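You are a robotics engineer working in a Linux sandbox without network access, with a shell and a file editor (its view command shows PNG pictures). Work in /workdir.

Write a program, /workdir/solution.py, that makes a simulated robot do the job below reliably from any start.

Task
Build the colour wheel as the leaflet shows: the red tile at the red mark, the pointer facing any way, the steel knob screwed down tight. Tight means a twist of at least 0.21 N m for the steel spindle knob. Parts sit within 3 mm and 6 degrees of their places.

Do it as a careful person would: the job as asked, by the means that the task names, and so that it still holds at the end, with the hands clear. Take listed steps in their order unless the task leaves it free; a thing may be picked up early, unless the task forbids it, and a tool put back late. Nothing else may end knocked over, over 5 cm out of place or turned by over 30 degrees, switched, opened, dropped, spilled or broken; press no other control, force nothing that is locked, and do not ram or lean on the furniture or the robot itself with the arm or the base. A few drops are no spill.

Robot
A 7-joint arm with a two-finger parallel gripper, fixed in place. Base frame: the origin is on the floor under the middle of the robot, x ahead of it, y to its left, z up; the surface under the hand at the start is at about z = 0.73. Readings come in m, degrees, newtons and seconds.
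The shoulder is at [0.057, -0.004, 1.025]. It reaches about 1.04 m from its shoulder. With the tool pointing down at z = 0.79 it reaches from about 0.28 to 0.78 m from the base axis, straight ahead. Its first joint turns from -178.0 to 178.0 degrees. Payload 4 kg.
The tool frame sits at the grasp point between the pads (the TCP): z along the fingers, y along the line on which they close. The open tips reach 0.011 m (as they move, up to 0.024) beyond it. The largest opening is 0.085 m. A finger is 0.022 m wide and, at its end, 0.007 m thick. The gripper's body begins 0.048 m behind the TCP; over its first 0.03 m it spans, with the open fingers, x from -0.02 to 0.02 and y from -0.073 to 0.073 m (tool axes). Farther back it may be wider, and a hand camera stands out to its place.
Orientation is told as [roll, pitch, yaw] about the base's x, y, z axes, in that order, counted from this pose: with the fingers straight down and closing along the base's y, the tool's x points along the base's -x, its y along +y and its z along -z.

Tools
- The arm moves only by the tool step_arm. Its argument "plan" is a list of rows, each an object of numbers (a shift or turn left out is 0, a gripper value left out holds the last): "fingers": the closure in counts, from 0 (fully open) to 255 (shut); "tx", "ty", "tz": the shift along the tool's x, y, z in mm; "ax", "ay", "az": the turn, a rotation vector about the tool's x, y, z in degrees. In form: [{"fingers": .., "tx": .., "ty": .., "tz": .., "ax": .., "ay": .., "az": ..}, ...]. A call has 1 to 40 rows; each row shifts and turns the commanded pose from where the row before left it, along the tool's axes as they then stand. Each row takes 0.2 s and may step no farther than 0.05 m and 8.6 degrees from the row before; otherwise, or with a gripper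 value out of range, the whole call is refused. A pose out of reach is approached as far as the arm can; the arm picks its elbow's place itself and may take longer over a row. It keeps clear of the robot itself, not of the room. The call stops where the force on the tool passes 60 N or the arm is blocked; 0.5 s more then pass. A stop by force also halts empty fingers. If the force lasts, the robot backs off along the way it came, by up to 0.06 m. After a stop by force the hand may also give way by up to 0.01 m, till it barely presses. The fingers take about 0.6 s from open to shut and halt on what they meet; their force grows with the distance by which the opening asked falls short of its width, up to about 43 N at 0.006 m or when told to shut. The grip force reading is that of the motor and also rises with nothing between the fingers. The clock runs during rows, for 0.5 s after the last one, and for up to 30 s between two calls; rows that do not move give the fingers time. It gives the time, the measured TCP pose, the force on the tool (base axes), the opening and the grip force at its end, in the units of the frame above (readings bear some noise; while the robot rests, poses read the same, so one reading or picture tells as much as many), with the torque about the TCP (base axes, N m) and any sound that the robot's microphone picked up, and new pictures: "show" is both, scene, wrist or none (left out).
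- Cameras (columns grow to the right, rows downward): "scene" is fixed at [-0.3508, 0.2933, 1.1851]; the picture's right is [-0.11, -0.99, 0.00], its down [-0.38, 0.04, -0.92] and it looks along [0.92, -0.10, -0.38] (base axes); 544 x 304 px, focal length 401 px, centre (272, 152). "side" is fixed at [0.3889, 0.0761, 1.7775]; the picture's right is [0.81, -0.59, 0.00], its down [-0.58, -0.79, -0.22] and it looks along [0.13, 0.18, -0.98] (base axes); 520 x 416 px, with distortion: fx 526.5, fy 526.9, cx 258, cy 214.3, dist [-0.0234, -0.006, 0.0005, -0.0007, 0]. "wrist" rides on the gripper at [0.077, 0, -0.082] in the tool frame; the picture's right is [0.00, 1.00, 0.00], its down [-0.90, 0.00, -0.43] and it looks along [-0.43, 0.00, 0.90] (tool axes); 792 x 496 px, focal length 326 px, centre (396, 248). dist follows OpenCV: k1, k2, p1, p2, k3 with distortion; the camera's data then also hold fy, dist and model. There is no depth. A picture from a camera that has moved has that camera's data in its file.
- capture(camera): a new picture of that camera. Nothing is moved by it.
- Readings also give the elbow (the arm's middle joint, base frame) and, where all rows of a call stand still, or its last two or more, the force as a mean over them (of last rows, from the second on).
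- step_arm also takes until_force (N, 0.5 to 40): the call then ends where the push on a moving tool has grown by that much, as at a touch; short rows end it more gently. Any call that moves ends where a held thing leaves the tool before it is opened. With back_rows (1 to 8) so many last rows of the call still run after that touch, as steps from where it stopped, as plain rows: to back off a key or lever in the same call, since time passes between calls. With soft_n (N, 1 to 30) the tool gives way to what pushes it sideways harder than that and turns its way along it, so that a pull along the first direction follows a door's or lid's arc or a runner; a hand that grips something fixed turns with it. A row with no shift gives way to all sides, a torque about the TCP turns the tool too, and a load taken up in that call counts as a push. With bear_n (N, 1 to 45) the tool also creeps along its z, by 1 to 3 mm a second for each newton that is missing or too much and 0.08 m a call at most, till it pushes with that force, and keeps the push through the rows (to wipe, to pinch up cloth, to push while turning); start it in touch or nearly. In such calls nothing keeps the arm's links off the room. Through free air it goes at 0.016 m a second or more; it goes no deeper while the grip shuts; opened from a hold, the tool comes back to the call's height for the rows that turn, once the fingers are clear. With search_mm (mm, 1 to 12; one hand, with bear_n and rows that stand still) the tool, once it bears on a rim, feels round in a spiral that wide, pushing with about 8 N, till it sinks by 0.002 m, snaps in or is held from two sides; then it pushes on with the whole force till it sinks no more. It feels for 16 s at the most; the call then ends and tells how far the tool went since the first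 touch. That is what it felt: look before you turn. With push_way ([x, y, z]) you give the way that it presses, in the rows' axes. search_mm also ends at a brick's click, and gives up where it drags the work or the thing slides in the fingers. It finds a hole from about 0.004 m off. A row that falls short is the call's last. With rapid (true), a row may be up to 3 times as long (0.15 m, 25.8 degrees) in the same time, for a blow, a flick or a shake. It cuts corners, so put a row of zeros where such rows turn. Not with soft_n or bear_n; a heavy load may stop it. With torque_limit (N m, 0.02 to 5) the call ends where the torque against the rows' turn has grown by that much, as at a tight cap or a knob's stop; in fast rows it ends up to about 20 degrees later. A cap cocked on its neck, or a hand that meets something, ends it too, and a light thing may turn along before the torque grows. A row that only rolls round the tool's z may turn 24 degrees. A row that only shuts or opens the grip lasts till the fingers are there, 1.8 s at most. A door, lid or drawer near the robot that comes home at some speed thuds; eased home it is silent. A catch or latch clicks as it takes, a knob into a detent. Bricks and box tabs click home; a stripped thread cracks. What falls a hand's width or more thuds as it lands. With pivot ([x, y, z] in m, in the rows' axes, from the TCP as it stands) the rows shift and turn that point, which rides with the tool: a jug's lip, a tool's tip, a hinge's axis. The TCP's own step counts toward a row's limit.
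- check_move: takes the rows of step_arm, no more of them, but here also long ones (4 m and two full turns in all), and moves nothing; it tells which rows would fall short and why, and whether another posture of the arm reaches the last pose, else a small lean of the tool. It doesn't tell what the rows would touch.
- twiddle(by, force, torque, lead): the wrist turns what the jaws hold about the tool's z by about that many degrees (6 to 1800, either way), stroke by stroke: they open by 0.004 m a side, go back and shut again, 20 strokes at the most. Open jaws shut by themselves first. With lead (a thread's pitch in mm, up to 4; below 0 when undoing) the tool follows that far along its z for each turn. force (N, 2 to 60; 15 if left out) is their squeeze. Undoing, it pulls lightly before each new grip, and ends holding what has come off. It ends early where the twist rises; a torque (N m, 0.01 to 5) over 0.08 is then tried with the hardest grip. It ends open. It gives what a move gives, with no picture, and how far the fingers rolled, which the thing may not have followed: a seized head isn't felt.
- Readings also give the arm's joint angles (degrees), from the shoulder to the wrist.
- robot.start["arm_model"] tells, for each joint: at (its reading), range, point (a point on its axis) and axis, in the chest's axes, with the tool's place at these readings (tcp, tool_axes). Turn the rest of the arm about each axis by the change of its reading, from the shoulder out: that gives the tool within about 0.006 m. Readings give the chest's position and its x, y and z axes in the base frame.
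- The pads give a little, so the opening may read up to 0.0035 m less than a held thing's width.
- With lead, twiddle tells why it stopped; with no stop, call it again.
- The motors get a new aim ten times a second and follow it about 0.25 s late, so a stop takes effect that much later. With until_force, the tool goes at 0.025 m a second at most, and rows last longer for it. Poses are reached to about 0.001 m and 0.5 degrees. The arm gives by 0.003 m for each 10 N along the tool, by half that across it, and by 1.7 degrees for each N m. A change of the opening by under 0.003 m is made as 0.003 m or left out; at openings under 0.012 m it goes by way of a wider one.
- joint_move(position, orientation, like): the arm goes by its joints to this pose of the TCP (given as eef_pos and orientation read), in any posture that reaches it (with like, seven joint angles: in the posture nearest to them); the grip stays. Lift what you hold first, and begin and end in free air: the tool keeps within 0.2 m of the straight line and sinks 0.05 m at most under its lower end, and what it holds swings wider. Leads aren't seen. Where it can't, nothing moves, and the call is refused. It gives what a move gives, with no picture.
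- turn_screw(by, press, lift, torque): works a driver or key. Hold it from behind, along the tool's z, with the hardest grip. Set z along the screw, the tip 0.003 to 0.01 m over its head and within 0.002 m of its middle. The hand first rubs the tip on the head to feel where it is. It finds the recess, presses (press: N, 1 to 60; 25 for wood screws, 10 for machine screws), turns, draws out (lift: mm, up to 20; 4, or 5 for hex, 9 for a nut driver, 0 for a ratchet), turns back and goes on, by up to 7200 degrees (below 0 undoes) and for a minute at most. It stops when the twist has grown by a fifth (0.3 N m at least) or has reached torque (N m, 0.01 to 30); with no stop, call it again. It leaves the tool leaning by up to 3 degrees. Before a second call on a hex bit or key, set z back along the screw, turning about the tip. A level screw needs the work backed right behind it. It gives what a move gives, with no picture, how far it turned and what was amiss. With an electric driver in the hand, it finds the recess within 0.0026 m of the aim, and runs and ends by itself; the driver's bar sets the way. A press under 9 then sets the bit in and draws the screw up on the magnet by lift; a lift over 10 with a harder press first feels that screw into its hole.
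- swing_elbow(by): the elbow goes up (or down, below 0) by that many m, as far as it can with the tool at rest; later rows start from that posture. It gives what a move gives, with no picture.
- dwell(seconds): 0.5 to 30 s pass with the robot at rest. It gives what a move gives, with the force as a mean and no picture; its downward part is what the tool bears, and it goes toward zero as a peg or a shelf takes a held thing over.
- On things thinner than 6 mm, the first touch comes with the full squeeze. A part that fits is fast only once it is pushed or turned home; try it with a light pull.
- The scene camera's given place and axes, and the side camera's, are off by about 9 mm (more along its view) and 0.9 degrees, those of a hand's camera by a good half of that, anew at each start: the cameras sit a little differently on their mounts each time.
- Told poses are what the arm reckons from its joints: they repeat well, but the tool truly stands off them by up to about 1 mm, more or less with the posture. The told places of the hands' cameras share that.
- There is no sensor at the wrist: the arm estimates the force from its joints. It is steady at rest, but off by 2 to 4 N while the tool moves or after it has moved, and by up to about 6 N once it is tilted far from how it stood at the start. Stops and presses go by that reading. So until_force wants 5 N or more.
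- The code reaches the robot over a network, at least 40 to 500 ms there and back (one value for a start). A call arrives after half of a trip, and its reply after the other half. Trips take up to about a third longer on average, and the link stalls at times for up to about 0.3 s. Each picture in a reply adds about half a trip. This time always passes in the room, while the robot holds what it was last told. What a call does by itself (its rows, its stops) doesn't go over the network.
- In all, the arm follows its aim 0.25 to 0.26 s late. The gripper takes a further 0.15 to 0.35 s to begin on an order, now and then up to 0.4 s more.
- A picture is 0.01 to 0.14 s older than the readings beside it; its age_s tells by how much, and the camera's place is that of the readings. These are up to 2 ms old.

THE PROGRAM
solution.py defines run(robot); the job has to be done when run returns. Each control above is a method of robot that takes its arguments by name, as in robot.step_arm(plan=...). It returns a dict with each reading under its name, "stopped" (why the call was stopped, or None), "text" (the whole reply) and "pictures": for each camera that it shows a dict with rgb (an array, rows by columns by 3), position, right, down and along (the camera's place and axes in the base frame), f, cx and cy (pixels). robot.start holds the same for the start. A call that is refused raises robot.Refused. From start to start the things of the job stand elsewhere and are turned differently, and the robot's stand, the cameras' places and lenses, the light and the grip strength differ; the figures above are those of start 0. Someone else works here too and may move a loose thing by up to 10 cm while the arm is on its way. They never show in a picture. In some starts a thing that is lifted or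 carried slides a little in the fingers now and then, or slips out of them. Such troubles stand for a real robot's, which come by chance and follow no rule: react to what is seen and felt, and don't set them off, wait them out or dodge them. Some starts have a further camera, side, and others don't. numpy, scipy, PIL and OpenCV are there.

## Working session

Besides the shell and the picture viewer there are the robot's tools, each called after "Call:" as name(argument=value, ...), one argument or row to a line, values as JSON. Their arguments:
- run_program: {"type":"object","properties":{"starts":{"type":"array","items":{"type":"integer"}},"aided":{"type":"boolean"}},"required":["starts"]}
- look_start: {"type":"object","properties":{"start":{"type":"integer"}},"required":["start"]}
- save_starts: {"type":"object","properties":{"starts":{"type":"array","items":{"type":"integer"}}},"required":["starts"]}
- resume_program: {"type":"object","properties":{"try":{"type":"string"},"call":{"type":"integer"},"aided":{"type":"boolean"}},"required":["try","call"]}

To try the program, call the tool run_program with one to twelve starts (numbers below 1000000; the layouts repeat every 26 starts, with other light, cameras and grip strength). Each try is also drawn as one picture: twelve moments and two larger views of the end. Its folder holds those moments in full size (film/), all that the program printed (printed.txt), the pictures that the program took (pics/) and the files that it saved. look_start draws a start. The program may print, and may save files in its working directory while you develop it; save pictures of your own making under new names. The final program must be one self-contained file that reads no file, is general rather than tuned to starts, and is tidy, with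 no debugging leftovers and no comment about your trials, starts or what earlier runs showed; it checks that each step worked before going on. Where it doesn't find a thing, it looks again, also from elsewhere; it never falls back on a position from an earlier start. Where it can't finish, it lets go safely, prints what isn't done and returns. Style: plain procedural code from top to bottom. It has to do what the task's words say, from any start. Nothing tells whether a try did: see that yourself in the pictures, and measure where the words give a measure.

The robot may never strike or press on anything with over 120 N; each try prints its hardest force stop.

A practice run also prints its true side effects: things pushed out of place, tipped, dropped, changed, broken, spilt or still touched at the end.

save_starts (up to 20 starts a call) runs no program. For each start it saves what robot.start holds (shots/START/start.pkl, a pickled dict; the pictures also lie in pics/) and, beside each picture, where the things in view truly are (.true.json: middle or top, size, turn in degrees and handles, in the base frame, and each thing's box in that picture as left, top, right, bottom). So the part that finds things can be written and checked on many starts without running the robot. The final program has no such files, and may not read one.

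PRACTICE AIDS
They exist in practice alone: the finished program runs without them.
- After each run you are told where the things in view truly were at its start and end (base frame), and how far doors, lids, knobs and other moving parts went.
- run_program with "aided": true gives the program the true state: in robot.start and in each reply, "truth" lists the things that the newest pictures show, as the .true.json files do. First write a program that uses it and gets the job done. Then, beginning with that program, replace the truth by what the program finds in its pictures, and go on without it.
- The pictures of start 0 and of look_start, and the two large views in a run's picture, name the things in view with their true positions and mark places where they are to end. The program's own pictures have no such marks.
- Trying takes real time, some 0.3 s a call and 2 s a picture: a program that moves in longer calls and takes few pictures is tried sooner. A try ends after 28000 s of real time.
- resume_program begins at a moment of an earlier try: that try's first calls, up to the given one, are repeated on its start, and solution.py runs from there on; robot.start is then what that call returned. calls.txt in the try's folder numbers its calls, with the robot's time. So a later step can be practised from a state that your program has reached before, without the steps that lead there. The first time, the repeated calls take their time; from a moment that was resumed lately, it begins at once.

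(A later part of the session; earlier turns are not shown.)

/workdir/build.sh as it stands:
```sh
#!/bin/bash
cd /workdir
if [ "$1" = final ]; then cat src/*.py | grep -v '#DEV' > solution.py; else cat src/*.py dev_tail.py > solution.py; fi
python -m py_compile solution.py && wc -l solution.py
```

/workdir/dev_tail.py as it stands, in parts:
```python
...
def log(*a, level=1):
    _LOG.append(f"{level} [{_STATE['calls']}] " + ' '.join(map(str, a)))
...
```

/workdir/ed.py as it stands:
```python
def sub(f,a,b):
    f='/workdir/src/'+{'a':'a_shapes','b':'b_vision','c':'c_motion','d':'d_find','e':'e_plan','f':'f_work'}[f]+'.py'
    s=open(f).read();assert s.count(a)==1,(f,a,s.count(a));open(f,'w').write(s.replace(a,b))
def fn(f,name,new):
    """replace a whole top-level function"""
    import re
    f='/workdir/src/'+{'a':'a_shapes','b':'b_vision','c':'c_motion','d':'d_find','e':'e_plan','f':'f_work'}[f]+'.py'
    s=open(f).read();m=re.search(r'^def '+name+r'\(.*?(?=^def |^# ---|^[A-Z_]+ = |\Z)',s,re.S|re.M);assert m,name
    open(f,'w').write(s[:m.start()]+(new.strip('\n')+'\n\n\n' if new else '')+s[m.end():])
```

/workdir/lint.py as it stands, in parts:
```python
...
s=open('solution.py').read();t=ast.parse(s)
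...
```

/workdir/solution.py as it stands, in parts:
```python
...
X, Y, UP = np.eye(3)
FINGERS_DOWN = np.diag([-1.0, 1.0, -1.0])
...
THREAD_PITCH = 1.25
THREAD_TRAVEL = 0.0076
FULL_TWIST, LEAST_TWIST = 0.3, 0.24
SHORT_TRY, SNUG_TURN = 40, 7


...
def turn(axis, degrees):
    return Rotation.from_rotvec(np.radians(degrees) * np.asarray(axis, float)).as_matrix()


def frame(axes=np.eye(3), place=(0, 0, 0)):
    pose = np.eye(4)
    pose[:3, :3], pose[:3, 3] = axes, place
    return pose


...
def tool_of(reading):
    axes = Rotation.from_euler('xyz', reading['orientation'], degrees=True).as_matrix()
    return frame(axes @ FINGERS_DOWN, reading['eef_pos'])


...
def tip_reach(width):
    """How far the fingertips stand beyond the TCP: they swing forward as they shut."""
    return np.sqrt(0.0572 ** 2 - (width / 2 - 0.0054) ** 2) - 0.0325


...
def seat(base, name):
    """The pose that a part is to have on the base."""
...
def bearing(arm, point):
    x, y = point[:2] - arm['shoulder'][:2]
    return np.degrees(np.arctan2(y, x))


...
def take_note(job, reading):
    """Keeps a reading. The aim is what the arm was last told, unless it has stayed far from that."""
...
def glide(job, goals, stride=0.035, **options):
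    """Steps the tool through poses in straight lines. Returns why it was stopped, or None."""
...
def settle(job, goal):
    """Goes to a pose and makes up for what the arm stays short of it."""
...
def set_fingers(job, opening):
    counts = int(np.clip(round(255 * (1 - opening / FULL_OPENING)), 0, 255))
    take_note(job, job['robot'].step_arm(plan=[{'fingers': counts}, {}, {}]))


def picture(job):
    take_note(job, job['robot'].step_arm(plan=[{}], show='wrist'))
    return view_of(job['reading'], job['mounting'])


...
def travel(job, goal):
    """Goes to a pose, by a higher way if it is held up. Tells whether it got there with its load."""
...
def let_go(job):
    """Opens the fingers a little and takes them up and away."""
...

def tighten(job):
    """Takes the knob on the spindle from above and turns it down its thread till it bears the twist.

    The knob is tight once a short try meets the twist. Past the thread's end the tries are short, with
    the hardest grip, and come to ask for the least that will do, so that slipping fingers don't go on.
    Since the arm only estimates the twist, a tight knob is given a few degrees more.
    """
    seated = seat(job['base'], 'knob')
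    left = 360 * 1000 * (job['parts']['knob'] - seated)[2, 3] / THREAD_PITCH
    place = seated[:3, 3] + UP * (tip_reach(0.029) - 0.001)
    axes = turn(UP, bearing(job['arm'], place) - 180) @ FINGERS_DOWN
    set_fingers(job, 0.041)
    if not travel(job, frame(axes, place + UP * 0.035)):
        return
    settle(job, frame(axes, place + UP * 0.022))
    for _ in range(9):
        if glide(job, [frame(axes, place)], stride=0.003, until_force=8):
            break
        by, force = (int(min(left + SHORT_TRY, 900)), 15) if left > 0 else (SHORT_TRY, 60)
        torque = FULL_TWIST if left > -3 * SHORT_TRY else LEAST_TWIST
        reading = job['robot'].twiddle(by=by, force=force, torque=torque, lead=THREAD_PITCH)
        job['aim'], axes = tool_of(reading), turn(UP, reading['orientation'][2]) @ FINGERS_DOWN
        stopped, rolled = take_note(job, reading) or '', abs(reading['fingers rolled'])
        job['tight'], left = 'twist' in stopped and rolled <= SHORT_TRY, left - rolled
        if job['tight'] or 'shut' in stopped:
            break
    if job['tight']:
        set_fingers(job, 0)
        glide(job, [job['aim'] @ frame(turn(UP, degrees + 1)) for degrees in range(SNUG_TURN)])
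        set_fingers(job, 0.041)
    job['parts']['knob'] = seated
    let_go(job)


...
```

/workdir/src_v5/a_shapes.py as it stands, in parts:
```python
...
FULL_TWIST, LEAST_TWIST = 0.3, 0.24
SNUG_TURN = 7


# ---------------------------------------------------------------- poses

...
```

Call:
run_program(
  starts=[4000,4001,4002,4003,4004,4005,4006,4007,4008,4009,4010,4011],
)

```text
start 4000: the program ran to its end; ended at 1701 s after 489 calls; force stops 0; side effects: none; picture: runs/026_start4000/film.png
truly, at the start (base frame, m): red wheel tile middle [0.37, 0.624, 0.747], turned -138.0 degrees; orange wheel tile middle [0.715, 0.379, 0.747], turned -28.0 degrees; yellow wheel tile middle [0.382, 0.495, 0.747], turned 47.0 degrees; green wheel tile middle [0.587, 0.074, 0.747], turned -11.0 degrees; teal wheel tile middle [0.742, 0.283, 0.747], turned 42.0 degrees; blue wheel tile middle [0.215, 0.449, 0.747], turned 69.0 degrees; purple wheel tile middle [0.649, 0.2, 0.747], turned -79.0 degrees; pink wheel tile middle [0.456, 0.554, 0.747], turned 27.0 degrees; black tone disc middle [0.319, 0.424, 0.745], turned -87.0 degrees; grey tone disc middle [0.616, 0.304, 0.745], turned -57.0 degrees; white tone disc middle [0.46, 0.662, 0.744], turned -132.0 degrees; brass spacer middle [0.442, 0.197, 0.747], turned 83.0 degrees; wooden pointer middle [0.404, 0.291, 0.75], turned -45.0 degrees; steel spindle knob middle [0.484, 0.209, 0.747], turned -45.0 degrees; colour wheel board middle [0.495, 0.382, 0.738], turned -45.0 degrees; colour wheel base middle [0.516, 0.403, 0.786], turned -45.0 degrees
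truly, at the end (base frame, m): red wheel tile middle [0.564, 0.451, 0.763], turned -45.0 degrees; orange wheel tile middle [0.584, 0.403, 0.763], turned -89.0 degrees; yellow wheel tile middle [0.564, 0.355, 0.763], turned -135.0 degrees; green wheel tile middle [0.516, 0.336, 0.763], turned 180.0 degrees; teal wheel tile middle [0.468, 0.356, 0.763], turned 135.0 degrees; blue wheel tile middle [0.448, 0.403, 0.763], turned 90.0 degrees; purple wheel tile middle [0.468, 0.452, 0.763], turned 45.0 degrees; pink wheel tile middle [0.516, 0.471, 0.763], turned 0.0 degrees; black tone disc middle [0.517, 0.403, 0.761], turned 156.0 degrees; grey tone disc middle [0.516, 0.404, 0.773], turned 179.0 degrees; white tone disc middle [0.516, 0.403, 0.785], turned 144.0 degrees; brass spacer middle [0.516, 0.403, 0.799], turned -14.0 degrees; wooden pointer middle [0.516, 0.402, 0.811], turned -45.0 degrees; steel spindle knob middle [0.516, 0.403, 0.824], turned 1.0 degrees; colour wheel base middle [0.516, 0.403, 0.786], turned -45.0 degrees; colour wheel board middle [0.495, 0.382, 0.738], turned -45.0 degrees
The colour wheel is built and the knob is tight.

start 4001: the program ran to its end; ended at 1576 s after 456 calls; force stops 0; side effects: none; picture: runs/026_start4001/film.png
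truly, at the start (base frame, m): red wheel tile middle [0.454, 0.569, 0.747], turned 164.0 degrees; orange wheel tile middle [0.718, 0.237, 0.747], turned -138.0 degrees; yellow wheel tile middle [0.401, 0.363, 0.747], turned 138.0 degrees; green wheel tile middle [0.701, 0.022, 0.745], turned -53.0 degrees; teal wheel tile middle [0.817, 0.149, 0.747], turned 171.0 degrees; blue wheel tile middle [0.278, 0.399, 0.747], turned 46.0 degrees; purple wheel tile middle [0.719, 0.108, 0.747], turned -63.0 degrees; pink wheel tile middle [0.491, 0.463, 0.747], turned -138.0 degrees; black tone disc middle [0.346, 0.495, 0.745], turned -18.0 degrees; grey tone disc middle [0.643, 0.163, 0.745], turned -45.0 degrees; white tone disc middle [0.571, 0.12, 0.745], turned 21.0 degrees; brass spacer middle [0.835, 0.241, 0.738], turned 137.0 degrees; wooden pointer middle [0.44, 0.185, 0.75], turned -45.0 degrees; steel spindle knob middle [0.507, 0.047, 0.742], turned -79.0 degrees
truly, at the end (base frame, m): red wheel tile middle [0.6, 0.345, 0.763], turned -45.0 degrees; orange wheel tile middle [0.62, 0.297, 0.763], turned -90.0 degrees; yellow wheel tile middle [0.6, 0.25, 0.763], turned -135.0 degrees; green wheel tile middle [0.551, 0.229, 0.763], turned -180.0 degrees; teal wheel tile middle [0.503, 0.25, 0.763], turned 135.0 degrees; blue wheel tile middle [0.483, 0.297, 0.763], turned 90.0 degrees; purple wheel tile middle [0.504, 0.345, 0.763], turned 45.0 degrees; pink wheel tile middle [0.552, 0.365, 0.763], turned 0.0 degrees; black tone disc middle [0.552, 0.297, 0.761], turned 155.0 degrees; grey tone disc middle [0.552, 0.297, 0.773], turned 166.0 degrees; white tone disc middle [0.552, 0.297, 0.785], turned -137.0 degrees; brass spacer middle [0.552, 0.297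, 0.799], turned -93.0 degrees; wooden pointer middle [0.551, 0.297, 0.811], turned 135.0 degrees; steel spindle knob middle [0.552, 0.297, 0.824], turned -31.0 degrees; colour wheel base middle [0.552, 0.297, 0.786], turned -45.0 degrees; colour wheel board middle [0.53, 0.276, 0.738], turned -45.0 degrees
The colour wheel is built and the knob is tight.

start 4002: the program ran to its end; ended at 1711 s after 469 calls; force stops 0; side effects: none; picture: runs/026_start4002/film.png
truly, at the start (base frame, m): red wheel tile middle [0.502, 0.523, 0.747], turned 49.0 degrees; orange wheel tile middle [0.788, 0.237, 0.747], turned -138.0 degrees; yellow wheel tile middle [0.488, 0.389, 0.747], turned 47.0 degrees; green wheel tile middle [0.664, 0.017, 0.747], turned -128.0 degrees; teal wheel tile middle [0.913, 0.185, 0.747], turned 104.0 degrees; blue wheel tile middle [0.334, 0.409, 0.747], turned 58.0 degrees; purple wheel tile middle [0.807, 0.087, 0.747], turned -56.0 degrees; pink wheel tile middle [0.561, 0.476, 0.747], turned 9.0 degrees; black tone disc middle [0.428, 0.449, 0.745], turned -45.0 degrees; grey tone disc middle [0.749, 0.138, 0.745], turned 140.0 degrees; white tone disc middle [0.423, 0.282, 0.745], turned -152.0 degrees; brass spacer middle [0.525, 0.1, 0.738], turned -72.0 degrees; wooden pointer middle [0.51, 0.185, 0.75], turned -45.0 degrees; steel spindle knob middle [0.59, 0.103, 0.747], turned -45.0 degrees; colour wheel board middle [0.601, 0.276, 0.738], turned -45.0 degrees; colour wheel base middle [0.622, 0.297, 0.786], turned -45.0 degrees
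truly, at the end (base frame, m): red wheel tile middle [0.671, 0.345, 0.763], turned -45.0 degrees; orange wheel tile middle [0.691, 0.297, 0.763], turned -90.0 degrees; yellow wheel tile middle [0.67, 0.249, 0.763], turned -135.0 degrees; green wheel tile middle [0.622, 0.23, 0.763], turned -180.0 degrees; teal wheel tile middle [0.574, 0.249, 0.763], turned 136.0 degrees; blue wheel tile middle [0.555, 0.298, 0.763], turned 90.0 degrees; purple wheel tile middle [0.574, 0.345, 0.763], turned 45.0 degrees; pink wheel tile middle [0.622, 0.365, 0.763], turned 0.0 degrees; black tone disc middle [0.622, 0.298, 0.761], turned 73.0 degrees; grey tone disc middle [0.622, 0.297, 0.773], turned -106.0 degrees; white tone disc middle [0.622, 0.297, 0.785], turned -62.0 degrees; brass spacer middle [0.622, 0.298, 0.799], turned -157.0 degrees; wooden pointer middle [0.622, 0.297, 0.811], turned 134.0 degrees; steel spindle knob middle [0.622, 0.297, 0.824], turned -85.0 degrees; colour wheel base middle [0.622, 0.297, 0.786], turned -45.0 degrees; colour wheel board middle [0.601, 0.276, 0.738], turned -45.0 degrees
The colour wheel is built and the knob is tight.

start 4003: the program ran to its end; ended at 1732 s after 493 calls; force stops 0; side effects: none; picture: runs/026_start4003/film.png
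truly, at the start (base frame, m): red wheel tile middle [0.367, 0.531, 0.747], turned 165.0 degrees; orange wheel tile middle [0.631, 0.229, 0.747], turned -140.0 degrees; yellow wheel tile middle [0.374, 0.412, 0.747], turned -40.0 degrees; green wheel tile middle [0.604, 0.026, 0.747], turned -89.0 degrees; teal wheel tile middle [0.729, 0.202, 0.747], turned 133.0 degrees; blue wheel tile middle [0.247, 0.397, 0.747], turned 7.0 degrees; purple wheel tile middle [0.668, 0.138, 0.747], turned 49.0 degrees; pink wheel tile middle [0.476, 0.501, 0.747], turned 60.0 degrees; black tone disc middle [0.287, 0.487, 0.745], turned 102.0 degrees; grey tone disc middle [0.798, 0.259, 0.743], turned 166.0 degrees; white tone disc middle [0.293, 0.306, 0.745], turned 172.0 degrees; brass spacer middle [0.664, 0.056, 0.738], turned -4.0 degrees; wooden pointer middle [0.404, 0.221, 0.75], turned -45.0 degrees; steel spindle knob middle [0.544, 0.167, 0.747], turned 66.0 degrees; colour wheel base middle [0.516, 0.333, 0.786], turned -45.0 degrees; colour wheel board middle [0.495, 0.311, 0.738], turned -45.0 degrees
truly, at the end (base frame, m): red wheel tile middle [0.564, 0.381, 0.763], turned -45.0 degrees; orange wheel tile middle [0.584, 0.333, 0.763], turned -90.0 degrees; yellow wheel tile middle [0.564, 0.285, 0.763], turned -135.0 degrees; green wheel tile middle [0.517, 0.265, 0.763], turned 180.0 degrees; teal wheel tile middle [0.469, 0.284, 0.763], turned 135.0 degrees; blue wheel tile middle [0.449, 0.333, 0.763], turned 90.0 degrees; purple wheel tile middle [0.468, 0.381, 0.763], turned 45.0 degrees; pink wheel tile middle [0.516, 0.401, 0.763], turned 0.0 degrees; black tone disc middle [0.516, 0.332, 0.761], turned -58.0 degrees; grey tone disc middle [0.516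, 0.332, 0.773], turned -133.0 degrees; white tone disc middle [0.516, 0.332, 0.785], turned -143.0 degrees; brass spacer middle [0.517, 0.332, 0.799], turned -93.0 degrees; wooden pointer middle [0.516, 0.332, 0.811], turned -45.0 degrees; steel spindle knob middle [0.516, 0.333, 0.824], turned 122.0 degrees; colour wheel base middle [0.516, 0.333, 0.786], turned -45.0 degrees; colour wheel board middle [0.495, 0.311, 0.738], turned -45.0 degrees
The pointer part has slipped out of the fingers.
The colour wheel is built and the knob is tight.

start 4004: the program ran to its end; ended at 1648 s after 468 calls; force stops 0; side effects: none; picture: runs/026_start4004/film.png
truly, at the start (base frame, m): red wheel tile middle [0.45, 0.55, 0.747], turned -149.0 degrees; orange wheel tile middle [0.718, 0.237, 0.747], turned -138.0 degrees; yellow wheel tile middle [0.349, 0.344, 0.747], turned -16.0 degrees; green wheel tile middle [0.657, 0.002, 0.747], turned 64.0 degrees; teal wheel tile middle [0.778, 0.177, 0.747], turned 42.0 degrees; blue wheel tile middle [0.223, 0.394, 0.744], turned -70.0 degrees; purple wheel tile middle [0.728, 0.067, 0.747], turned -83.0 degrees; pink wheel tile middle [0.491, 0.463, 0.747], turned -138.0 degrees; black tone disc middle [0.329, 0.445, 0.745], turned 133.0 degrees; grey tone disc middle [0.631, 0.13, 0.745], turned -44.0 degrees; white tone disc middle [0.353, 0.252, 0.745], turned 134.0 degrees; brass spacer middle [0.505, 0.029, 0.738], turned -45.0 degrees; wooden pointer middle [0.44, 0.185, 0.75], turned -45.0 degrees; steel spindle knob middle [0.538, 0.082, 0.747], turned -48.0 degrees; colour wheel board middle [0.53, 0.276, 0.738], turned -45.0 degrees; colour wheel base middle [0.551, 0.297, 0.786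], turned -45.0 degrees
truly, at the end (base frame, m): red wheel tile middle [0.6, 0.346, 0.763], turned -45.0 degrees; orange wheel tile middle [0.62, 0.298, 0.763], turned -90.0 degrees; yellow wheel tile middle [0.6, 0.249, 0.763], turned -135.0 degrees; green wheel tile middle [0.552, 0.229, 0.763], turned 180.0 degrees; teal wheel tile middle [0.504, 0.249, 0.763], turned 135.0 degrees; blue wheel tile middle [0.484, 0.297, 0.763], turned 90.0 degrees; purple wheel tile middle [0.504, 0.346, 0.763], turned 45.0 degrees; pink wheel tile middle [0.551, 0.365, 0.763], turned 0.0 degrees; black tone disc middle [0.552, 0.298, 0.761], turned 16.0 degrees; grey tone disc middle [0.552, 0.297, 0.773], turned 180.0 degrees; white tone disc middle [0.552, 0.297, 0.785], turned 15.0 degrees; brass spacer middle [0.551, 0.297, 0.799], turned -122.0 degrees; wooden pointer middle [0.552, 0.298, 0.811], turned -45.0 degrees; steel spindle knob middle [0.552, 0.297, 0.824], turned -56.0 degrees; colour wheel base middle [0.552, 0.297, 0.786], turned -45.0 degrees; colour wheel board middle [0.53, 0.276, 0.738], turned -45.0 degrees
The colour wheel is built and the knob is tight.

start 4005: the program ran to its end; ended at 1922 s after 500 calls; force stops 0; side effects: none; picture: runs/026_start4005/film.png
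truly, at the start (base frame, m): red wheel tile middle [0.466, 0.488, 0.747], turned 49.0 degrees; orange wheel tile middle [0.753, 0.202, 0.747], turned -138.0 degrees; yellow wheel tile middle [0.452, 0.354, 0.747], turned 47.0 degrees; green wheel tile middle [0.715, -0.016, 0.747], turned -47.0 degrees; teal wheel tile middle [0.813, 0.142, 0.747], turned 42.0 degrees; blue wheel tile middle [0.256, 0.358, 0.744], turned -123.0 degrees; purple wheel tile middle [0.772, 0.046, 0.747], turned 135.0 degrees; pink wheel tile middle [0.527, 0.428, 0.747], turned -138.0 degrees; black tone disc middle [0.378, 0.405, 0.745], turned 95.0 degrees; grey tone disc middle [0.673, -0.069, 0.744], turned 122.0 degrees; white tone disc middle [0.335, 0.221, 0.742], turned 107.0 degrees; brass spacer middle [0.624, 0.125, 0.747], turned -135.0 degrees; wooden pointer middle [0.475, 0.15, 0.75], turned -45.0 degrees; steel spindle knob middle [0.559, 0.045, 0.747], turned -152.0 degrees
truly, at the end (base frame, m): red wheel tile middle [0.635, 0.31, 0.763], turned -45.0 degrees; orange wheel tile middle [0.654, 0.262, 0.763], turned -90.0 degrees; yellow wheel tile middle [0.635, 0.213, 0.763], turned -135.0 degrees; green wheel tile middle [0.587, 0.194, 0.763], turned -180.0 degrees; teal wheel tile middle [0.539, 0.214, 0.763], turned 135.0 degrees; blue wheel tile middle [0.519, 0.261, 0.763], turned 90.0 degrees; purple wheel tile middle [0.539, 0.31, 0.763], turned 45.0 degrees; pink wheel tile middle [0.586, 0.33, 0.763], turned 1.0 degrees; black tone disc middle [0.586, 0.262, 0.761], turned -81.0 degrees; grey tone disc middle [0.586, 0.261, 0.773], turned -62.0 degrees; white tone disc middle [0.587, 0.261, 0.785], turned 11.0 degrees; brass spacer middle [0.586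, 0.262, 0.799], turned 139.0 degrees; wooden pointer middle [0.586, 0.262, 0.811], turned -45.0 degrees; steel spindle knob middle [0.587, 0.262, 0.824], turned -174.0 degrees; colour wheel base middle [0.587, 0.262, 0.786], turned -45.0 degrees; colour wheel board middle [0.566, 0.241, 0.738], turned -45.0 degrees
The blue part has slipped out of the fingers.
The colour wheel is built and the knob is tight.

start 4006: the program ran to its end; ended at 1825 s after 532 calls; force stops 0; side effects: none; picture: runs/026_start4006/film.png
truly, at the start (base frame, m): red wheel tile middle [0.454, 0.569, 0.747], turned 125.0 degrees; orange wheel tile middle [0.718, 0.237, 0.747], turned -138.0 degrees; yellow wheel tile middle [0.417, 0.389, 0.747], turned 47.0 degrees; green wheel tile middle [0.578, 0.022, 0.747], turned -50.0 degrees; teal wheel tile middle [0.787, 0.135, 0.747], turned -7.0 degrees; blue wheel tile middle [0.23, 0.395, 0.745], turned -134.0 degrees; purple wheel tile middle [0.73, 0.058, 0.746], turned 126.0 degrees; pink wheel tile middle [0.491, 0.463, 0.747], turned -138.0 degrees; black tone disc middle [0.345, 0.484, 0.745], turned 74.0 degrees; grey tone disc middle [0.635, 0.118, 0.745], turned -171.0 degrees; white tone disc middle [0.334, 0.278, 0.745], turned 23.0 degrees; brass spacer middle [0.489, 0.095, 0.747], turned -20.0 degrees; wooden pointer middle [0.44, 0.185, 0.75], turned -45.0 degrees; steel spindle knob middle [0.537, 0.08, 0.747], turned 110.0 degrees
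truly, at the end (base frame, m): red wheel tile middle [0.599, 0.345, 0.763], turned -45.0 degrees; orange wheel tile middle [0.619, 0.297, 0.763], turned -90.0 degrees; yellow wheel tile middle [0.6, 0.249, 0.763], turned -135.0 degrees; green wheel tile middle [0.552, 0.23, 0.763], turned 180.0 degrees; teal wheel tile middle [0.504, 0.249, 0.763], turned 135.0 degrees; blue wheel tile middle [0.483, 0.297, 0.763], turned 90.0 degrees; purple wheel tile middle [0.503, 0.345, 0.763], turned 45.0 degrees; pink wheel tile middle [0.551, 0.365, 0.763], turned 0.0 degrees; black tone disc middle [0.552, 0.297, 0.761], turned -81.0 degrees; grey tone disc middle [0.552, 0.297, 0.773], turned 26.0 degrees; white tone disc middle [0.552, 0.297, 0.785], turned -151.0 degrees; brass spacer middle [0.552, 0.297, 0.799], turned 131.0 degrees; wooden pointer middle [0.551, 0.297, 0.811], turned 105.0 degrees; steel spindle knob middle [0.552, 0.297, 0.824], turned 128.0 degrees; colour wheel base middle [0.552, 0.297, 0.786], turned -45.0 degrees; colour wheel board middle [0.53, 0.276, 0.738], turned -45.0 degrees
The teal part has slipped out of the fingers.
The purple part has slipped out of the fingers.
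The colour wheel is built and the knob is tight.

start 4007: the program ran to its end; ended at 1687 s after 472 calls; force stops 0; side effects: none; picture: runs/026_start4007/film.png
truly, at the start (base frame, m): red wheel tile middle [0.439, 0.555, 0.747], turned -23.0 degrees; orange wheel tile middle [0.689, 0.223, 0.747], turned 135.0 degrees; yellow wheel tile middle [0.417, 0.389, 0.747], turned 47.0 degrees; green wheel tile middle [0.648, -0.034, 0.744], turned -13.0 degrees; teal wheel tile middle [0.778, 0.177, 0.747], turned 42.0 degrees; blue wheel tile middle [0.307, 0.372, 0.747], turned 138.0 degrees; purple wheel tile middle [0.704, 0.103, 0.747], turned 49.0 degrees; pink wheel tile middle [0.491, 0.463, 0.747], turned -138.0 degrees; black tone disc middle [0.382, 0.481, 0.745], turned -69.0 degrees; grey tone disc middle [0.643, 0.163, 0.745], turned -45.0 degrees; white tone disc middle [0.274, 0.325, 0.745], turned -138.0 degrees; brass spacer middle [0.827, 0.219, 0.747], turned 77.0 degrees; wooden pointer middle [0.44, 0.185, 0.75], turned -45.0 degrees; steel spindle knob middle [0.52, 0.103, 0.747], turned -45.0 degrees; colour wheel base middle [0.551, 0.297, 0.786], turned -45.0 degrees; colour wheel board middle [0.53, 0.276, 0.738], turned -45.0 degrees
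truly, at the end (base frame, m): red wheel tile middle [0.599, 0.345, 0.763], turned -45.0 degrees; orange wheel tile middle [0.619, 0.297, 0.763], turned -90.0 degrees; yellow wheel tile middle [0.599, 0.249, 0.763], turned -135.0 degrees; green wheel tile middle [0.551, 0.229, 0.763], turned 180.0 degrees; teal wheel tile middle [0.503, 0.249, 0.763], turned 135.0 degrees; blue wheel tile middle [0.484, 0.297, 0.763], turned 90.0 degrees; purple wheel tile middle [0.504, 0.345, 0.763], turned 45.0 degrees; pink wheel tile middle [0.551, 0.365, 0.763], turned 0.0 degrees; black tone disc middle [0.552, 0.297, 0.761], turned 111.0 degrees; grey tone disc middle [0.551, 0.297, 0.773], turned -179.0 degrees; white tone disc middle [0.551, 0.297, 0.785], turned 89.0 degrees; brass spacer middle [0.551, 0.297, 0.799], turned -8.0 degrees; wooden pointer middle [0.551, 0.296, 0.811], turned -46.0 degrees; steel spindle knob middle [0.551, 0.297, 0.824], turned -23.0 degrees; colour wheel base middle [0.551, 0.297, 0.786], turned -45.0 degrees; colour wheel board middle [0.53, 0.276, 0.738], turned -45.0 degrees
The colour wheel is built and the knob is tight.

start 4008: the program ran to its end; ended at 1852 s after 539 calls; force stops 0; side effects: none; picture: runs/026_start4008/film.png
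truly, at the start (base frame, m): red wheel tile middle [0.556, 0.518, 0.747], turned 148.0 degrees; orange wheel tile middle [0.806, 0.184, 0.747], turned 0.0 degrees; yellow wheel tile middle [0.499, 0.337, 0.747], turned -15.0 degrees; green wheel tile middle [0.757, -0.029, 0.747], turned 86.0 degrees; teal wheel tile middle [0.937, 0.162, 0.747], turned 9.0 degrees; blue wheel tile middle [0.33, 0.348, 0.747], turned 34.0 degrees; purple wheel tile middle [0.81, 0.067, 0.747], turned 49.0 degrees; pink wheel tile middle [0.557, 0.421, 0.747], turned -38.0 degrees; black tone disc middle [0.419, 0.43, 0.745], turned 120.0 degrees; grey tone disc middle [0.75, 0.127, 0.745], turned -45.0 degrees; white tone disc middle [0.471, 0.221, 0.745], turned 84.0 degrees; brass spacer middle [0.628, 0.025, 0.747], turned -166.0 degrees; wooden pointer middle [0.546, 0.15, 0.75], turned -45.0 degrees; steel spindle knob middle [0.653, 0.059, 0.747], turned 40.0 degrees; colour wheel board middle [0.636, 0.24, 0.738], turned -45.0 degrees; colour wheel base middle [0.658, 0.262, 0.786], turned -45.0 degrees
truly, at the end (base frame, m): red wheel tile middle [0.705, 0.31, 0.763], turned -45.0 degrees; orange wheel tile middle [0.725, 0.262, 0.763], turned -90.0 degrees; yellow wheel tile middle [0.705, 0.214, 0.763], turned -135.0 degrees; green wheel tile middle [0.658, 0.194, 0.763], turned 180.0 degrees; teal wheel tile middle [0.61, 0.214, 0.763], turned 135.0 degrees; blue wheel tile middle [0.589, 0.262, 0.763], turned 90.0 degrees; purple wheel tile middle [0.61, 0.31, 0.763], turned 45.0 degrees; pink wheel tile middle [0.658, 0.329, 0.763], turned 0.0 degrees; black tone disc middle [0.658, 0.261, 0.761], turned -55.0 degrees; grey tone disc middle [0.657, 0.261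, 0.773], turned 77.0 degrees; white tone disc middle [0.657, 0.261, 0.785], turned -13.0 degrees; brass spacer middle [0.658, 0.262, 0.799], turned 99.0 degrees; wooden pointer middle [0.658, 0.261, 0.811], turned 134.0 degrees; steel spindle knob middle [0.658, 0.262, 0.824], turned 65.0 degrees; colour wheel base middle [0.658, 0.262, 0.786], turned -45.0 degrees; colour wheel board middle [0.636, 0.24, 0.738], turned -45.0 degrees
The red part has slipped out of the fingers.
The pointer part has slipped out of the fingers.
The colour wheel is built and the knob is tight.

start 4009: the program ran to its end; ended at 1864 s after 481 calls; force stops 0; side effects: none; picture: runs/026_start4009/film.png
truly, at the start (base frame, m): red wheel tile middle [0.36, 0.523, 0.747], turned 49.0 degrees; orange wheel tile middle [0.647, 0.237, 0.747], turned -138.0 degrees; yellow wheel tile middle [0.343, 0.41, 0.747], turned 73.0 degrees; green wheel tile middle [0.573, 0.004, 0.747], turned 165.0 degrees; teal wheel tile middle [0.716, 0.159, 0.747], turned 137.0 degrees; blue wheel tile middle [0.184, 0.325, 0.747], turned 86.0 degrees; purple wheel tile middle [0.644, 0.127, 0.747], turned 132.0 degrees; pink wheel tile middle [0.45, 0.492, 0.747], turned -162.0 degrees; black tone disc middle [0.259, 0.243, 0.745], turned 162.0 degrees; grey tone disc middle [0.437, 0.082, 0.745], turned 17.0 degrees; white tone disc middle [0.349, 0.14, 0.743], turned 21.0 degrees; brass spacer middle [0.638, 0.048, 0.747], turned 95.0 degrees; wooden pointer middle [0.369, 0.185, 0.75], turned -45.0 degrees; steel spindle knob middle [0.494, 0.121, 0.747], turned 97.0 degrees; colour wheel board middle [0.46, 0.276, 0.738], turned -45.0 degrees; colour wheel base middle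 [0.481, 0.297, 0.786], turned -45.0 degrees
truly, at the end (base frame, m): red wheel tile middle [0.529, 0.345, 0.763], turned -45.0 degrees; orange wheel tile middle [0.549, 0.297, 0.763], turned -90.0 degrees; yellow wheel tile middle [0.529, 0.249, 0.763], turned -135.0 degrees; green wheel tile middle [0.481, 0.229, 0.763], turned 180.0 degrees; teal wheel tile middle [0.433, 0.249, 0.763], turned 135.0 degrees; blue wheel tile middle [0.413, 0.297, 0.763], turned 91.0 degrees; purple wheel tile middle [0.433, 0.345, 0.763], turned 46.0 degrees; pink wheel tile middle [0.481, 0.365, 0.763], turned 0.0 degrees; black tone disc middle [0.481, 0.297, 0.761], turned -17.0 degrees; grey tone disc middle [0.48, 0.298, 0.773], turned 166.0 degrees; white tone disc middle [0.481, 0.297, 0.785], turned -83.0 degrees; brass spacer middle [0.481, 0.297, 0.799], turned 8.0 degrees; wooden pointer middle [0.481, 0.297, 0.811], turned 45.0 degrees; steel spindle knob middle [0.481, 0.297, 0.824], turned 61.0 degrees; colour wheel base middle [0.481, 0.297, 0.786], turned -45.0 degrees; colour wheel board middle [0.46, 0.276, 0.738], turned -45.0 degrees
The colour wheel is built and the knob is tight.

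start 4010: the program ran to its end; ended at 1861 s after 509 calls; force stops 0; side effects: none; picture: runs/026_start4010/film.png
truly, at the start (base frame, m): red wheel tile middle [0.396, 0.488, 0.747], turned 49.0 degrees; orange wheel tile middle [0.703, 0.223, 0.747], turned 147.0 degrees; yellow wheel tile middle [0.337, 0.306, 0.747], turned -61.0 degrees; green wheel tile middle [0.53, -0.016, 0.747], turned 40.0 degrees; teal wheel tile middle [0.746, 0.114, 0.747], turned -62.0 degrees; blue wheel tile middle [0.196, 0.352, 0.747], turned -64.0 degrees; purple wheel tile middle [0.657, 0.055, 0.747], turned -5.0 degrees; pink wheel tile middle [0.456, 0.428, 0.747], turned -138.0 degrees; black tone disc middle [0.359, 0.399, 0.745], turned -21.0 degrees; grey tone disc middle [0.587, 0.111, 0.745], turned 102.0 degrees; white tone disc middle [0.272, 0.216, 0.743], turned 103.0 degrees; brass spacer middle [0.8, 0.188, 0.738], turned 156.0 degrees; wooden pointer middle [0.404, 0.15, 0.75], turned -45.0 degrees; steel spindle knob middle [0.504, 0.06, 0.747], turned 179.0 degrees
truly, at the end (base frame, m): red wheel tile middle [0.564, 0.309, 0.763], turned -45.0 degrees; orange wheel tile middle [0.584, 0.261, 0.763], turned -90.0 degrees; yellow wheel tile middle [0.564, 0.213, 0.763], turned -135.0 degrees; green wheel tile middle [0.517, 0.194, 0.763], turned -180.0 degrees; teal wheel tile middle [0.468, 0.213, 0.763], turned 135.0 degrees; blue wheel tile middle [0.448, 0.261, 0.763], turned 90.0 degrees; purple wheel tile middle [0.468, 0.31, 0.763], turned 45.0 degrees; pink wheel tile middle [0.516, 0.33, 0.763], turned 0.0 degrees; black tone disc middle [0.516, 0.261, 0.761], turned -136.0 degrees; grey tone disc middle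 [0.517, 0.262, 0.773], turned 9.0 degrees; white tone disc middle [0.517, 0.261, 0.785], turned -174.0 degrees; brass spacer middle [0.516, 0.261, 0.799], turned -151.0 degrees; wooden pointer middle [0.516, 0.261, 0.811], turned -75.0 degrees; steel spindle knob middle [0.516, 0.262, 0.824], turned -179.0 degrees; colour wheel base middle [0.516, 0.262, 0.786], turned -45.0 degrees; colour wheel board middle [0.495, 0.24, 0.738], turned -45.0 degrees
The yellow part has slipped out of the fingers.
The colour wheel is built and the knob is tight.

start 4011: the program ran to its end; ended at 2030 s after 557 calls; force stops 0; side effects: none; picture: runs/026_start4011/film.png
truly, at the start (base frame, m): red wheel tile middle [0.322, 0.569, 0.747], turned 158.0 degrees; orange wheel tile middle [0.633, 0.282, 0.747], turned 146.0 degrees; yellow wheel tile middle [0.288, 0.426, 0.747], turned 50.0 degrees; green wheel tile middle [0.547, 0.063, 0.747], turned -90.0 degrees; teal wheel tile middle [0.672, 0.212, 0.747], turned 42.0 degrees; blue wheel tile middle [0.129, 0.407, 0.747], turned 99.0 degrees; purple wheel tile middle [0.597, 0.138, 0.747], turned 49.0 degrees; pink wheel tile middle [0.385, 0.499, 0.747], turned -138.0 degrees; black tone disc middle [0.263, 0.504, 0.745], turned 50.0 degrees; grey tone disc middle [0.567, 0.207, 0.745], turned -72.0 degrees; white tone disc middle [0.247, 0.31, 0.745], turned 53.0 degrees; brass spacer middle [0.516, 0.159, 0.747], turned 47.0 degrees; wooden pointer middle [0.334, 0.221, 0.75], turned -45.0 degrees; steel spindle knob middle [0.435, 0.142, 0.747], turned -80.0 degrees; colour wheel board middle [0.424, 0.311, 0.738], turned -45.0 degrees; colour wheel base middle [0.445, 0.333, 0.786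], turned -45.0 degrees
truly, at the end (base frame, m): red wheel tile middle [0.494, 0.381, 0.763], turned -45.0 degrees; orange wheel tile middle [0.514, 0.332, 0.763], turned -90.0 degrees; yellow wheel tile middle [0.494, 0.285, 0.763], turned -135.0 degrees; green wheel tile middle [0.446, 0.265, 0.763], turned 180.0 degrees; teal wheel tile middle [0.398, 0.284, 0.763], turned 135.0 degrees; blue wheel tile middle [0.378, 0.333, 0.763], turned 90.0 degrees; purple wheel tile middle [0.398, 0.38, 0.763], turned 45.0 degrees; pink wheel tile middle [0.446, 0.4, 0.763], turned 0.0 degrees; black tone disc middle [0.445, 0.332, 0.761], turned -133.0 degrees; grey tone disc middle [0.446, 0.332, 0.773], turned -16.0 degrees; white tone disc middle [0.445, 0.332, 0.785], turned 11.0 degrees; brass spacer middle [0.446, 0.332, 0.799], turned 16.0 degrees; wooden pointer middle [0.446, 0.333, 0.811], turned 104.0 degrees; steel spindle knob middle [0.445, 0.332, 0.824], turned -113.0 degrees; colour wheel base middle [0.445, 0.332, 0.786], turned -45.0 degrees; colour wheel board middle [0.424, 0.311, 0.738], turned -45.0 degrees
The pink part has slipped out of the fingers.
The colour wheel is built and the knob is tight.
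```

```bash
cd /workdir && for s in 4000 4001 4002 4005 4006 4007 4011; do echo == $s; grep -n "twiddle" runs/026_start$s/calls.txt | cut -c1-220; done; tail -32 runs/026_start4006/calls.txt | cut -c1-200
```

```text
== 4000
469:469 1518.5 s twiddle
471:471 1579.1 s twiddle
473:473 1643.0 s twiddle
475:475 1656.9 s twiddle
== 4001
435:435 1391.5 s twiddle
437:437 1464.5 s twiddle
439:439 1514.9 s twiddle
441:441 1527.8 s twiddle
== 4002
449:449 1526.6 s twiddle
451:451 1600.0 s twiddle
453:453 1650.4 s twiddle
455:455 1663.3 s twiddle
== 4005
479:479 1729.3 s twiddle
481:481 1790.4 s twiddle
483:483 1846.6 s twiddle
485:485 1866.7 s twiddle
== 4006
509:509 1618.8 s twiddle
511:511 1691.8 s twiddle
513:513 1751.6 s twiddle
515:515 1758.8 s twiddle
517:517 1774.0 s twiddle
== 4007
444:444 1444.9 s twiddle
446:446 1505.2 s twiddle
448:448 1563.4 s twiddle
450:450 1580.1 s twiddle
452:452 1596.4 s twiddle
454:454 1611.8 s twiddle
456:456 1635.4 s twiddle
== 4011
497:497 1691.9 s twiddle
499:499 1752.8 s twiddle
501:501 1768.2 s twiddle
503:503 1775.3 s twiddle
505:505 1790.4 s twiddle
507:507 1805.6 s twiddle
509:509 1821.3 s twiddle
511:511 1828.4 s twiddle
513:513 1843.2 s twiddle
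527:527 1893.3 s twiddle
529:529 1900.1 s twiddle
531:531 1906.9 s twiddle
533:533 1914.2 s twiddle
535:535 1921.3 s twiddle
537:537 1935.9 s twiddle
539:539 1950.6 s twiddle
541:541 1972.9 s twiddle
501 1539.6 s step_arm
502 1540.5 s step_arm
503 1541.3 s step_arm
504 1543.0 s step_arm
505 1551.0 s step_arm
506 1552.4 s step_arm
507 1553.4 s step_arm
508 1555.7 s step_arm
509 1618.8 s twiddle
510 1619.6 s step_arm
511 1691.8 s twiddle
512 1692.7 s step_arm
513 1751.6 s twiddle
514 1752.4 s step_arm
515 1758.8 s twiddle
516 1759.6 s step_arm
517 1774.0 s twiddle
518 1775.6 s step_arm
519 1777.6 s step_arm
520 1779.2 s step_arm
521 1780.4 s step_arm
522 1789.1 s step_arm
523 1790.9 s step_arm
524 1791.7 s step_arm
525 1800.4 s step_arm
526 1804.2 s step_arm
527 1805.0 s step_arm
528 1813.6 s step_arm
529 1814.4 s step_arm
530 1822.7 s step_arm
531 1823.5 s step_arm
532 1824.7 s step_arm
```

View /workdir/runs/026_start4006/film.png

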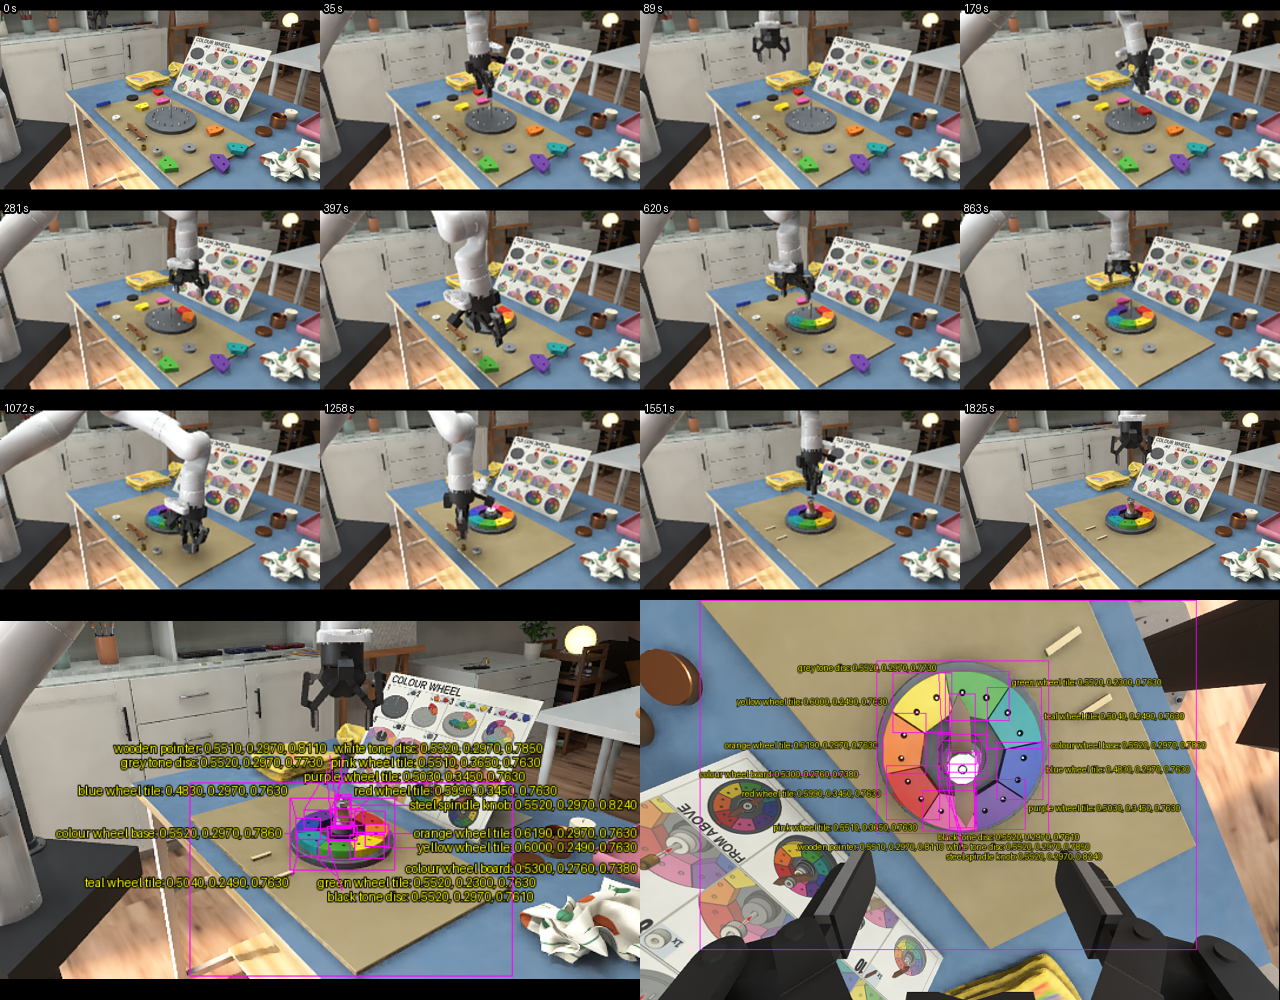

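```bash
cd /workdir && sed -n 470,557p runs/026_start4011/calls.txt | awk '{printf "%s:%s:%s  ", $1,$2,$4} END{print ""}'; ls runs/026_start4011 runs/026_start4011/pics | tail -30; sed -n 1060,1105p solution.py
```

```text
470:1563.5:step_arm  471:1565.3:step_arm  472:1566.4:step_arm  473:1567.5:step_arm  474:1570.2:step_arm  475:1571.9:step_arm  476:1573.6:step_arm  477:1579.0:step_arm  478:1579.9:step_arm  479:1581.3:step_arm  480:1582.4:step_arm  481:1583.5:step_arm  482:1586.6:step_arm  483:1588.1:step_arm  484:1589.4:step_arm  485:1592.5:step_arm  486:1594.4:step_arm  487:1595.2:step_arm  488:1604.1:step_arm  489:1611.0:step_arm  490:1611.9:step_arm  491:1617.3:step_arm  492:1622.6:step_arm  493:1624.1:step_arm  494:1625.2:step_arm  495:1626.2:step_arm  496:1628.5:step_arm  497:1691.9:twiddle  498:1692.8:step_arm  499:1752.8:twiddle  500:1753.7:step_arm  501:1768.2:twiddle  502:1769.1:step_arm  503:1775.3:twiddle  504:1776.2:step_arm  505:1790.4:twiddle  506:1791.3:step_arm  507:1805.6:twiddle  508:1806.5:step_arm  509:1821.3:twiddle  510:1822.2:step_arm  511:1828.4:twiddle  512:1829.3:step_arm  513:1843.2:twiddle  514:1844.5:step_arm  515:1853.2:step_arm  516:1855.1:step_arm  517:1856.8:step_arm  518:1857.6:step_arm  519:1866.5:step_arm  520:1873.4:step_arm  521:1874.3:step_arm  522:1876.3:step_arm  523:1882.2:step_arm  524:1883.7:step_arm  525:1884.8:step_arm  526:1887.1:step_arm  527:1893.3:twiddle  528:1894.2:step_arm  529:1900.1:twiddle  530:1901.0:step_arm  531:1906.9:twiddle  532:1907.8:step_arm  533:1914.2:twiddle  534:1915.1:step_arm  535:1921.3:twiddle  536:1922.2:step_arm  537:1935.9:twiddle  538:1936.8:step_arm  539:1950.6:twiddle  540:1951.4:step_arm  541:1972.9:twiddle  542:1974.8:step_arm  543:1976.9:step_arm  544:1978.6:step_arm  545:1980.0:step_arm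  546:1988.7:step_arm  547:1990.0:step_arm  548:1991.9:step_arm  549:1992.8:step_arm  550:2001.6:step_arm  551:2008.5:step_arm  552:2009.4:step_arm  553:2018.0:step_arm  554:2018.9:step_arm  555:2027.3:step_arm  556:2028.2:step_arm  557:2029.5:step_arm  
503_wrist.json
503_wrist.png
513_wrist.json
513_wrist.png
517_wrist.json
517_wrist.png
519_wrist.json
519_wrist.png
522_wrist.json
522_wrist.png
526_wrist.json
526_wrist.png
534_wrist.json
534_wrist.png
543_wrist.json
543_wrist.png
547_wrist.json
547_wrist.png
577_wrist.json
577_wrist.png
580_wrist.json
580_wrist.png
610_wrist.json
610_wrist.png
613_wrist.json
613_wrist.png
615_wrist.json
615_wrist.png
617_wrist.json
617_wrist.png
        pose = job['parts'].get(other, centre)
        clear = clearest(views, other, pose)
        if len(clear) >= 2 and 0 < distance(pose, centre) < 0.16:
            score, pose = at_rest(job, clear, other, best_fit(clear, other, [pose]))
            if score > 0.6:
                job['parts'][other] = pose
            else:
                identify(job, clear, other, pose[:3, 3], (0.15, 0.15), 0.5)


def stays(job, views, name):
    """Whether a part that was let go on its pegs or the spindle is seen at just the height it should have."""
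    pose, shape, slack = job['parts'][name], SHAPES[name], [0.0007, 0.0007, 0.0004, 0.003, 0.003, 0.05]
    if len(views) < 2:
        return False
    scores = [np.mean([edge_support(view, shape, fit([view], shape, shift(UP * up) @ pose, [3, 2, 2], slack))
                       for view in views]) for up in (0, -0.007, -0.0035, 0.0035, 0.007)]
    return scores[0] > max(0.42, *scores[1:])


def locate(job, name):
    """Gets a part's pose from two close views, and searches when it is gone. Returns the views, or None."""
    for attempt in range(6):
        twist = 17 * attempt
        if name in job['parts']:
            centre = job['parts'][name][:3, 3]
            views = look(job, centre, [(-45 - twist, 0.19, 30), (-315 + twist, 0.19, 30)])
            if on_seat(job, name):
                follow_base(job, views)
                if stays(job, views, name):
                    return views
            if identify(job, views, name, centre, (0.16, 0.16), 0.52 - 0.035 * attempt):
                check_neighbours(job, views, name)
                if name in job['parts'] and np.linalg.norm(job['parts'][name][:3, 3] - centre) < 0.04:
                    return views
                continue
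            job['parts'].pop(name, None)
            survey(job, look(job, centre, [(-290 + twist, 0.3, 15), (-70 - twist, 0.3, 15)]), [name])
        if name not in job['parts']:
            places = [(x, y) for x in (-0.12, 0.14) for y in (-0.27, 0, 0.27)]
            survey(job, sweep(job, places, (-50 - twist, -140 - twist)), [name])
    return None


# ---------------------------------------------------------------- choosing grasps
```

```bash
cd /workdir && cp -r src src_v7 && PYTHONPATH=/workdir python - <<'E'
from ed import *
sub('a',"""FULL_TWIST, LEAST_TWIST = 0.3, 0.24
SHORT_TRY, SNUG_TURN = 40, 7
""","""SNUG_TURN = 7
# Turn, squeeze and twist (N m): the knob is run down, drawn tight three times and then tested.
KNOB_STEPS = [(900, 15, 0.16), (40, 60, 0.3), (40, 60, 0.3), (40, 60, 0.3), (40, 60, 0.24)]
""")
fn('f','tighten','''
def tighten(job):
    """Takes the knob on the spindle from above and turns it down its thread till it bears the twist.

    The long turn ends at a twist that any grip can give, so that the fingers never slip for long.
    Since the arm only estimates the twist, a knob that has passed its test is given a few degrees more.
    """
    seated, step = seat(job['base'], 'knob'), 0
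    place = seated[:3, 3] + UP * (tip_reach(0.029) - 0.001)
    axes = turn(UP, bearing(job['arm'], place) - 180) @ FINGERS_DOWN
    set_fingers(job, 0.041)
    if not travel(job, frame(axes, place + UP * 0.035)):
        return
    settle(job, frame(axes, place + UP * 0.022))
    for _ in range(17):
        if glide(job, [frame(axes, place)], stride=0.003, until_force=8):
            break
        by, force, torque = KNOB_STEPS[step]
        reading = job['robot'].twiddle(by=by, force=force, torque=torque, lead=THREAD_PITCH)
        job['aim'], axes = tool_of(reading), turn(UP, reading['orientation'][2]) @ FINGERS_DOWN
        stopped = take_note(job, reading) or ''
        job['tight'] = 'twist' in stopped and step == len(KNOB_STEPS) - 1
        if job['tight'] or 'shut' in stopped:
            break
        if step > 0 or 'twist' in stopped:
            step = (step + 1) % len(KNOB_STEPS)
    if job['tight']:
        set_fingers(job, 0)
        glide(job, [job['aim'] @ frame(turn(UP, degrees + 1)) for degrees in range(SNUG_TURN)])
        set_fingers(job, 0.041)
    job['parts']['knob'] = seated
    let_go(job)
''')
E
./build.sh final && python lint.py && cp solution.py final_v5.py && cat final_v5.py - > probe4.py <<'E'


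class Spy:
    def __init__(s, r): s.r = r; s.start = r.start; s.Refused = r.Refused; s.log = []; s.last = None
    def __getattr__(s, name):
        def call(**k):
            r = getattr(s.r, name)(**k)
            if name == 'twiddle':
                s.log.append('%g:%s%d/%d@%s' % (k['torque'], 'T' if 'twist' in (r['stopped'] or '') else (r['stopped'] or '-')[:9], r['fingers rolled'], r['strokes'], yaw(r)))
                s.last = tool_of(r)
            return r
        return call


def yaw(r):
    t = {x['name']: x for x in r.get('truth') or []}
    y = t.get('steel spindle knob', {}).get('yaw')
    return None if y is None else int(y)


real_build = build


def build(job):
    spy = job['robot'] = Spy(job['robot'])
    real_build(job)
    print(' '.join(spy.log))
    if not job['tight']:
        return
    seated = seat(job['base'], 'knob')
    place = seated[:3, 3] + UP * (tip_reach(0.029) - 0.001)
    axes = turn(UP, bearing(job['arm'], place) - 180) @ FINGERS_DOWN
    set_fingers(job, 0.041)
    travel(job, frame(axes, place + UP * 0.035))
    settle(job, frame(axes, place + UP * 0.022))
    picture(job)
    glide(job, [frame(axes, place)], stride=0.003, until_force=8)
    zero = job['reading']['wrist_torque'][2]
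    out = ['final %s zero %.2f:' % (yaw(job['reading']), zero)]
    set_fingers(job, 0)
    for n in range(16):
        glide(job, [job['aim'] @ frame(turn(UP, degrees + 1)) for degrees in range(3)])
        out.append('%d/%s' % (100 * job['reading']['wrist_torque'][2], yaw(job['reading'])))
    print(' '.join(out))
    set_fingers(job, 0.041)
    let_go(job)
E
cp probe4.py solution.py; python -m py_compile solution.py
```

```text
1475 solution.py
unused top ['run']
dups set()
jump unused {None}
triple blanks 0 single before def 0
```

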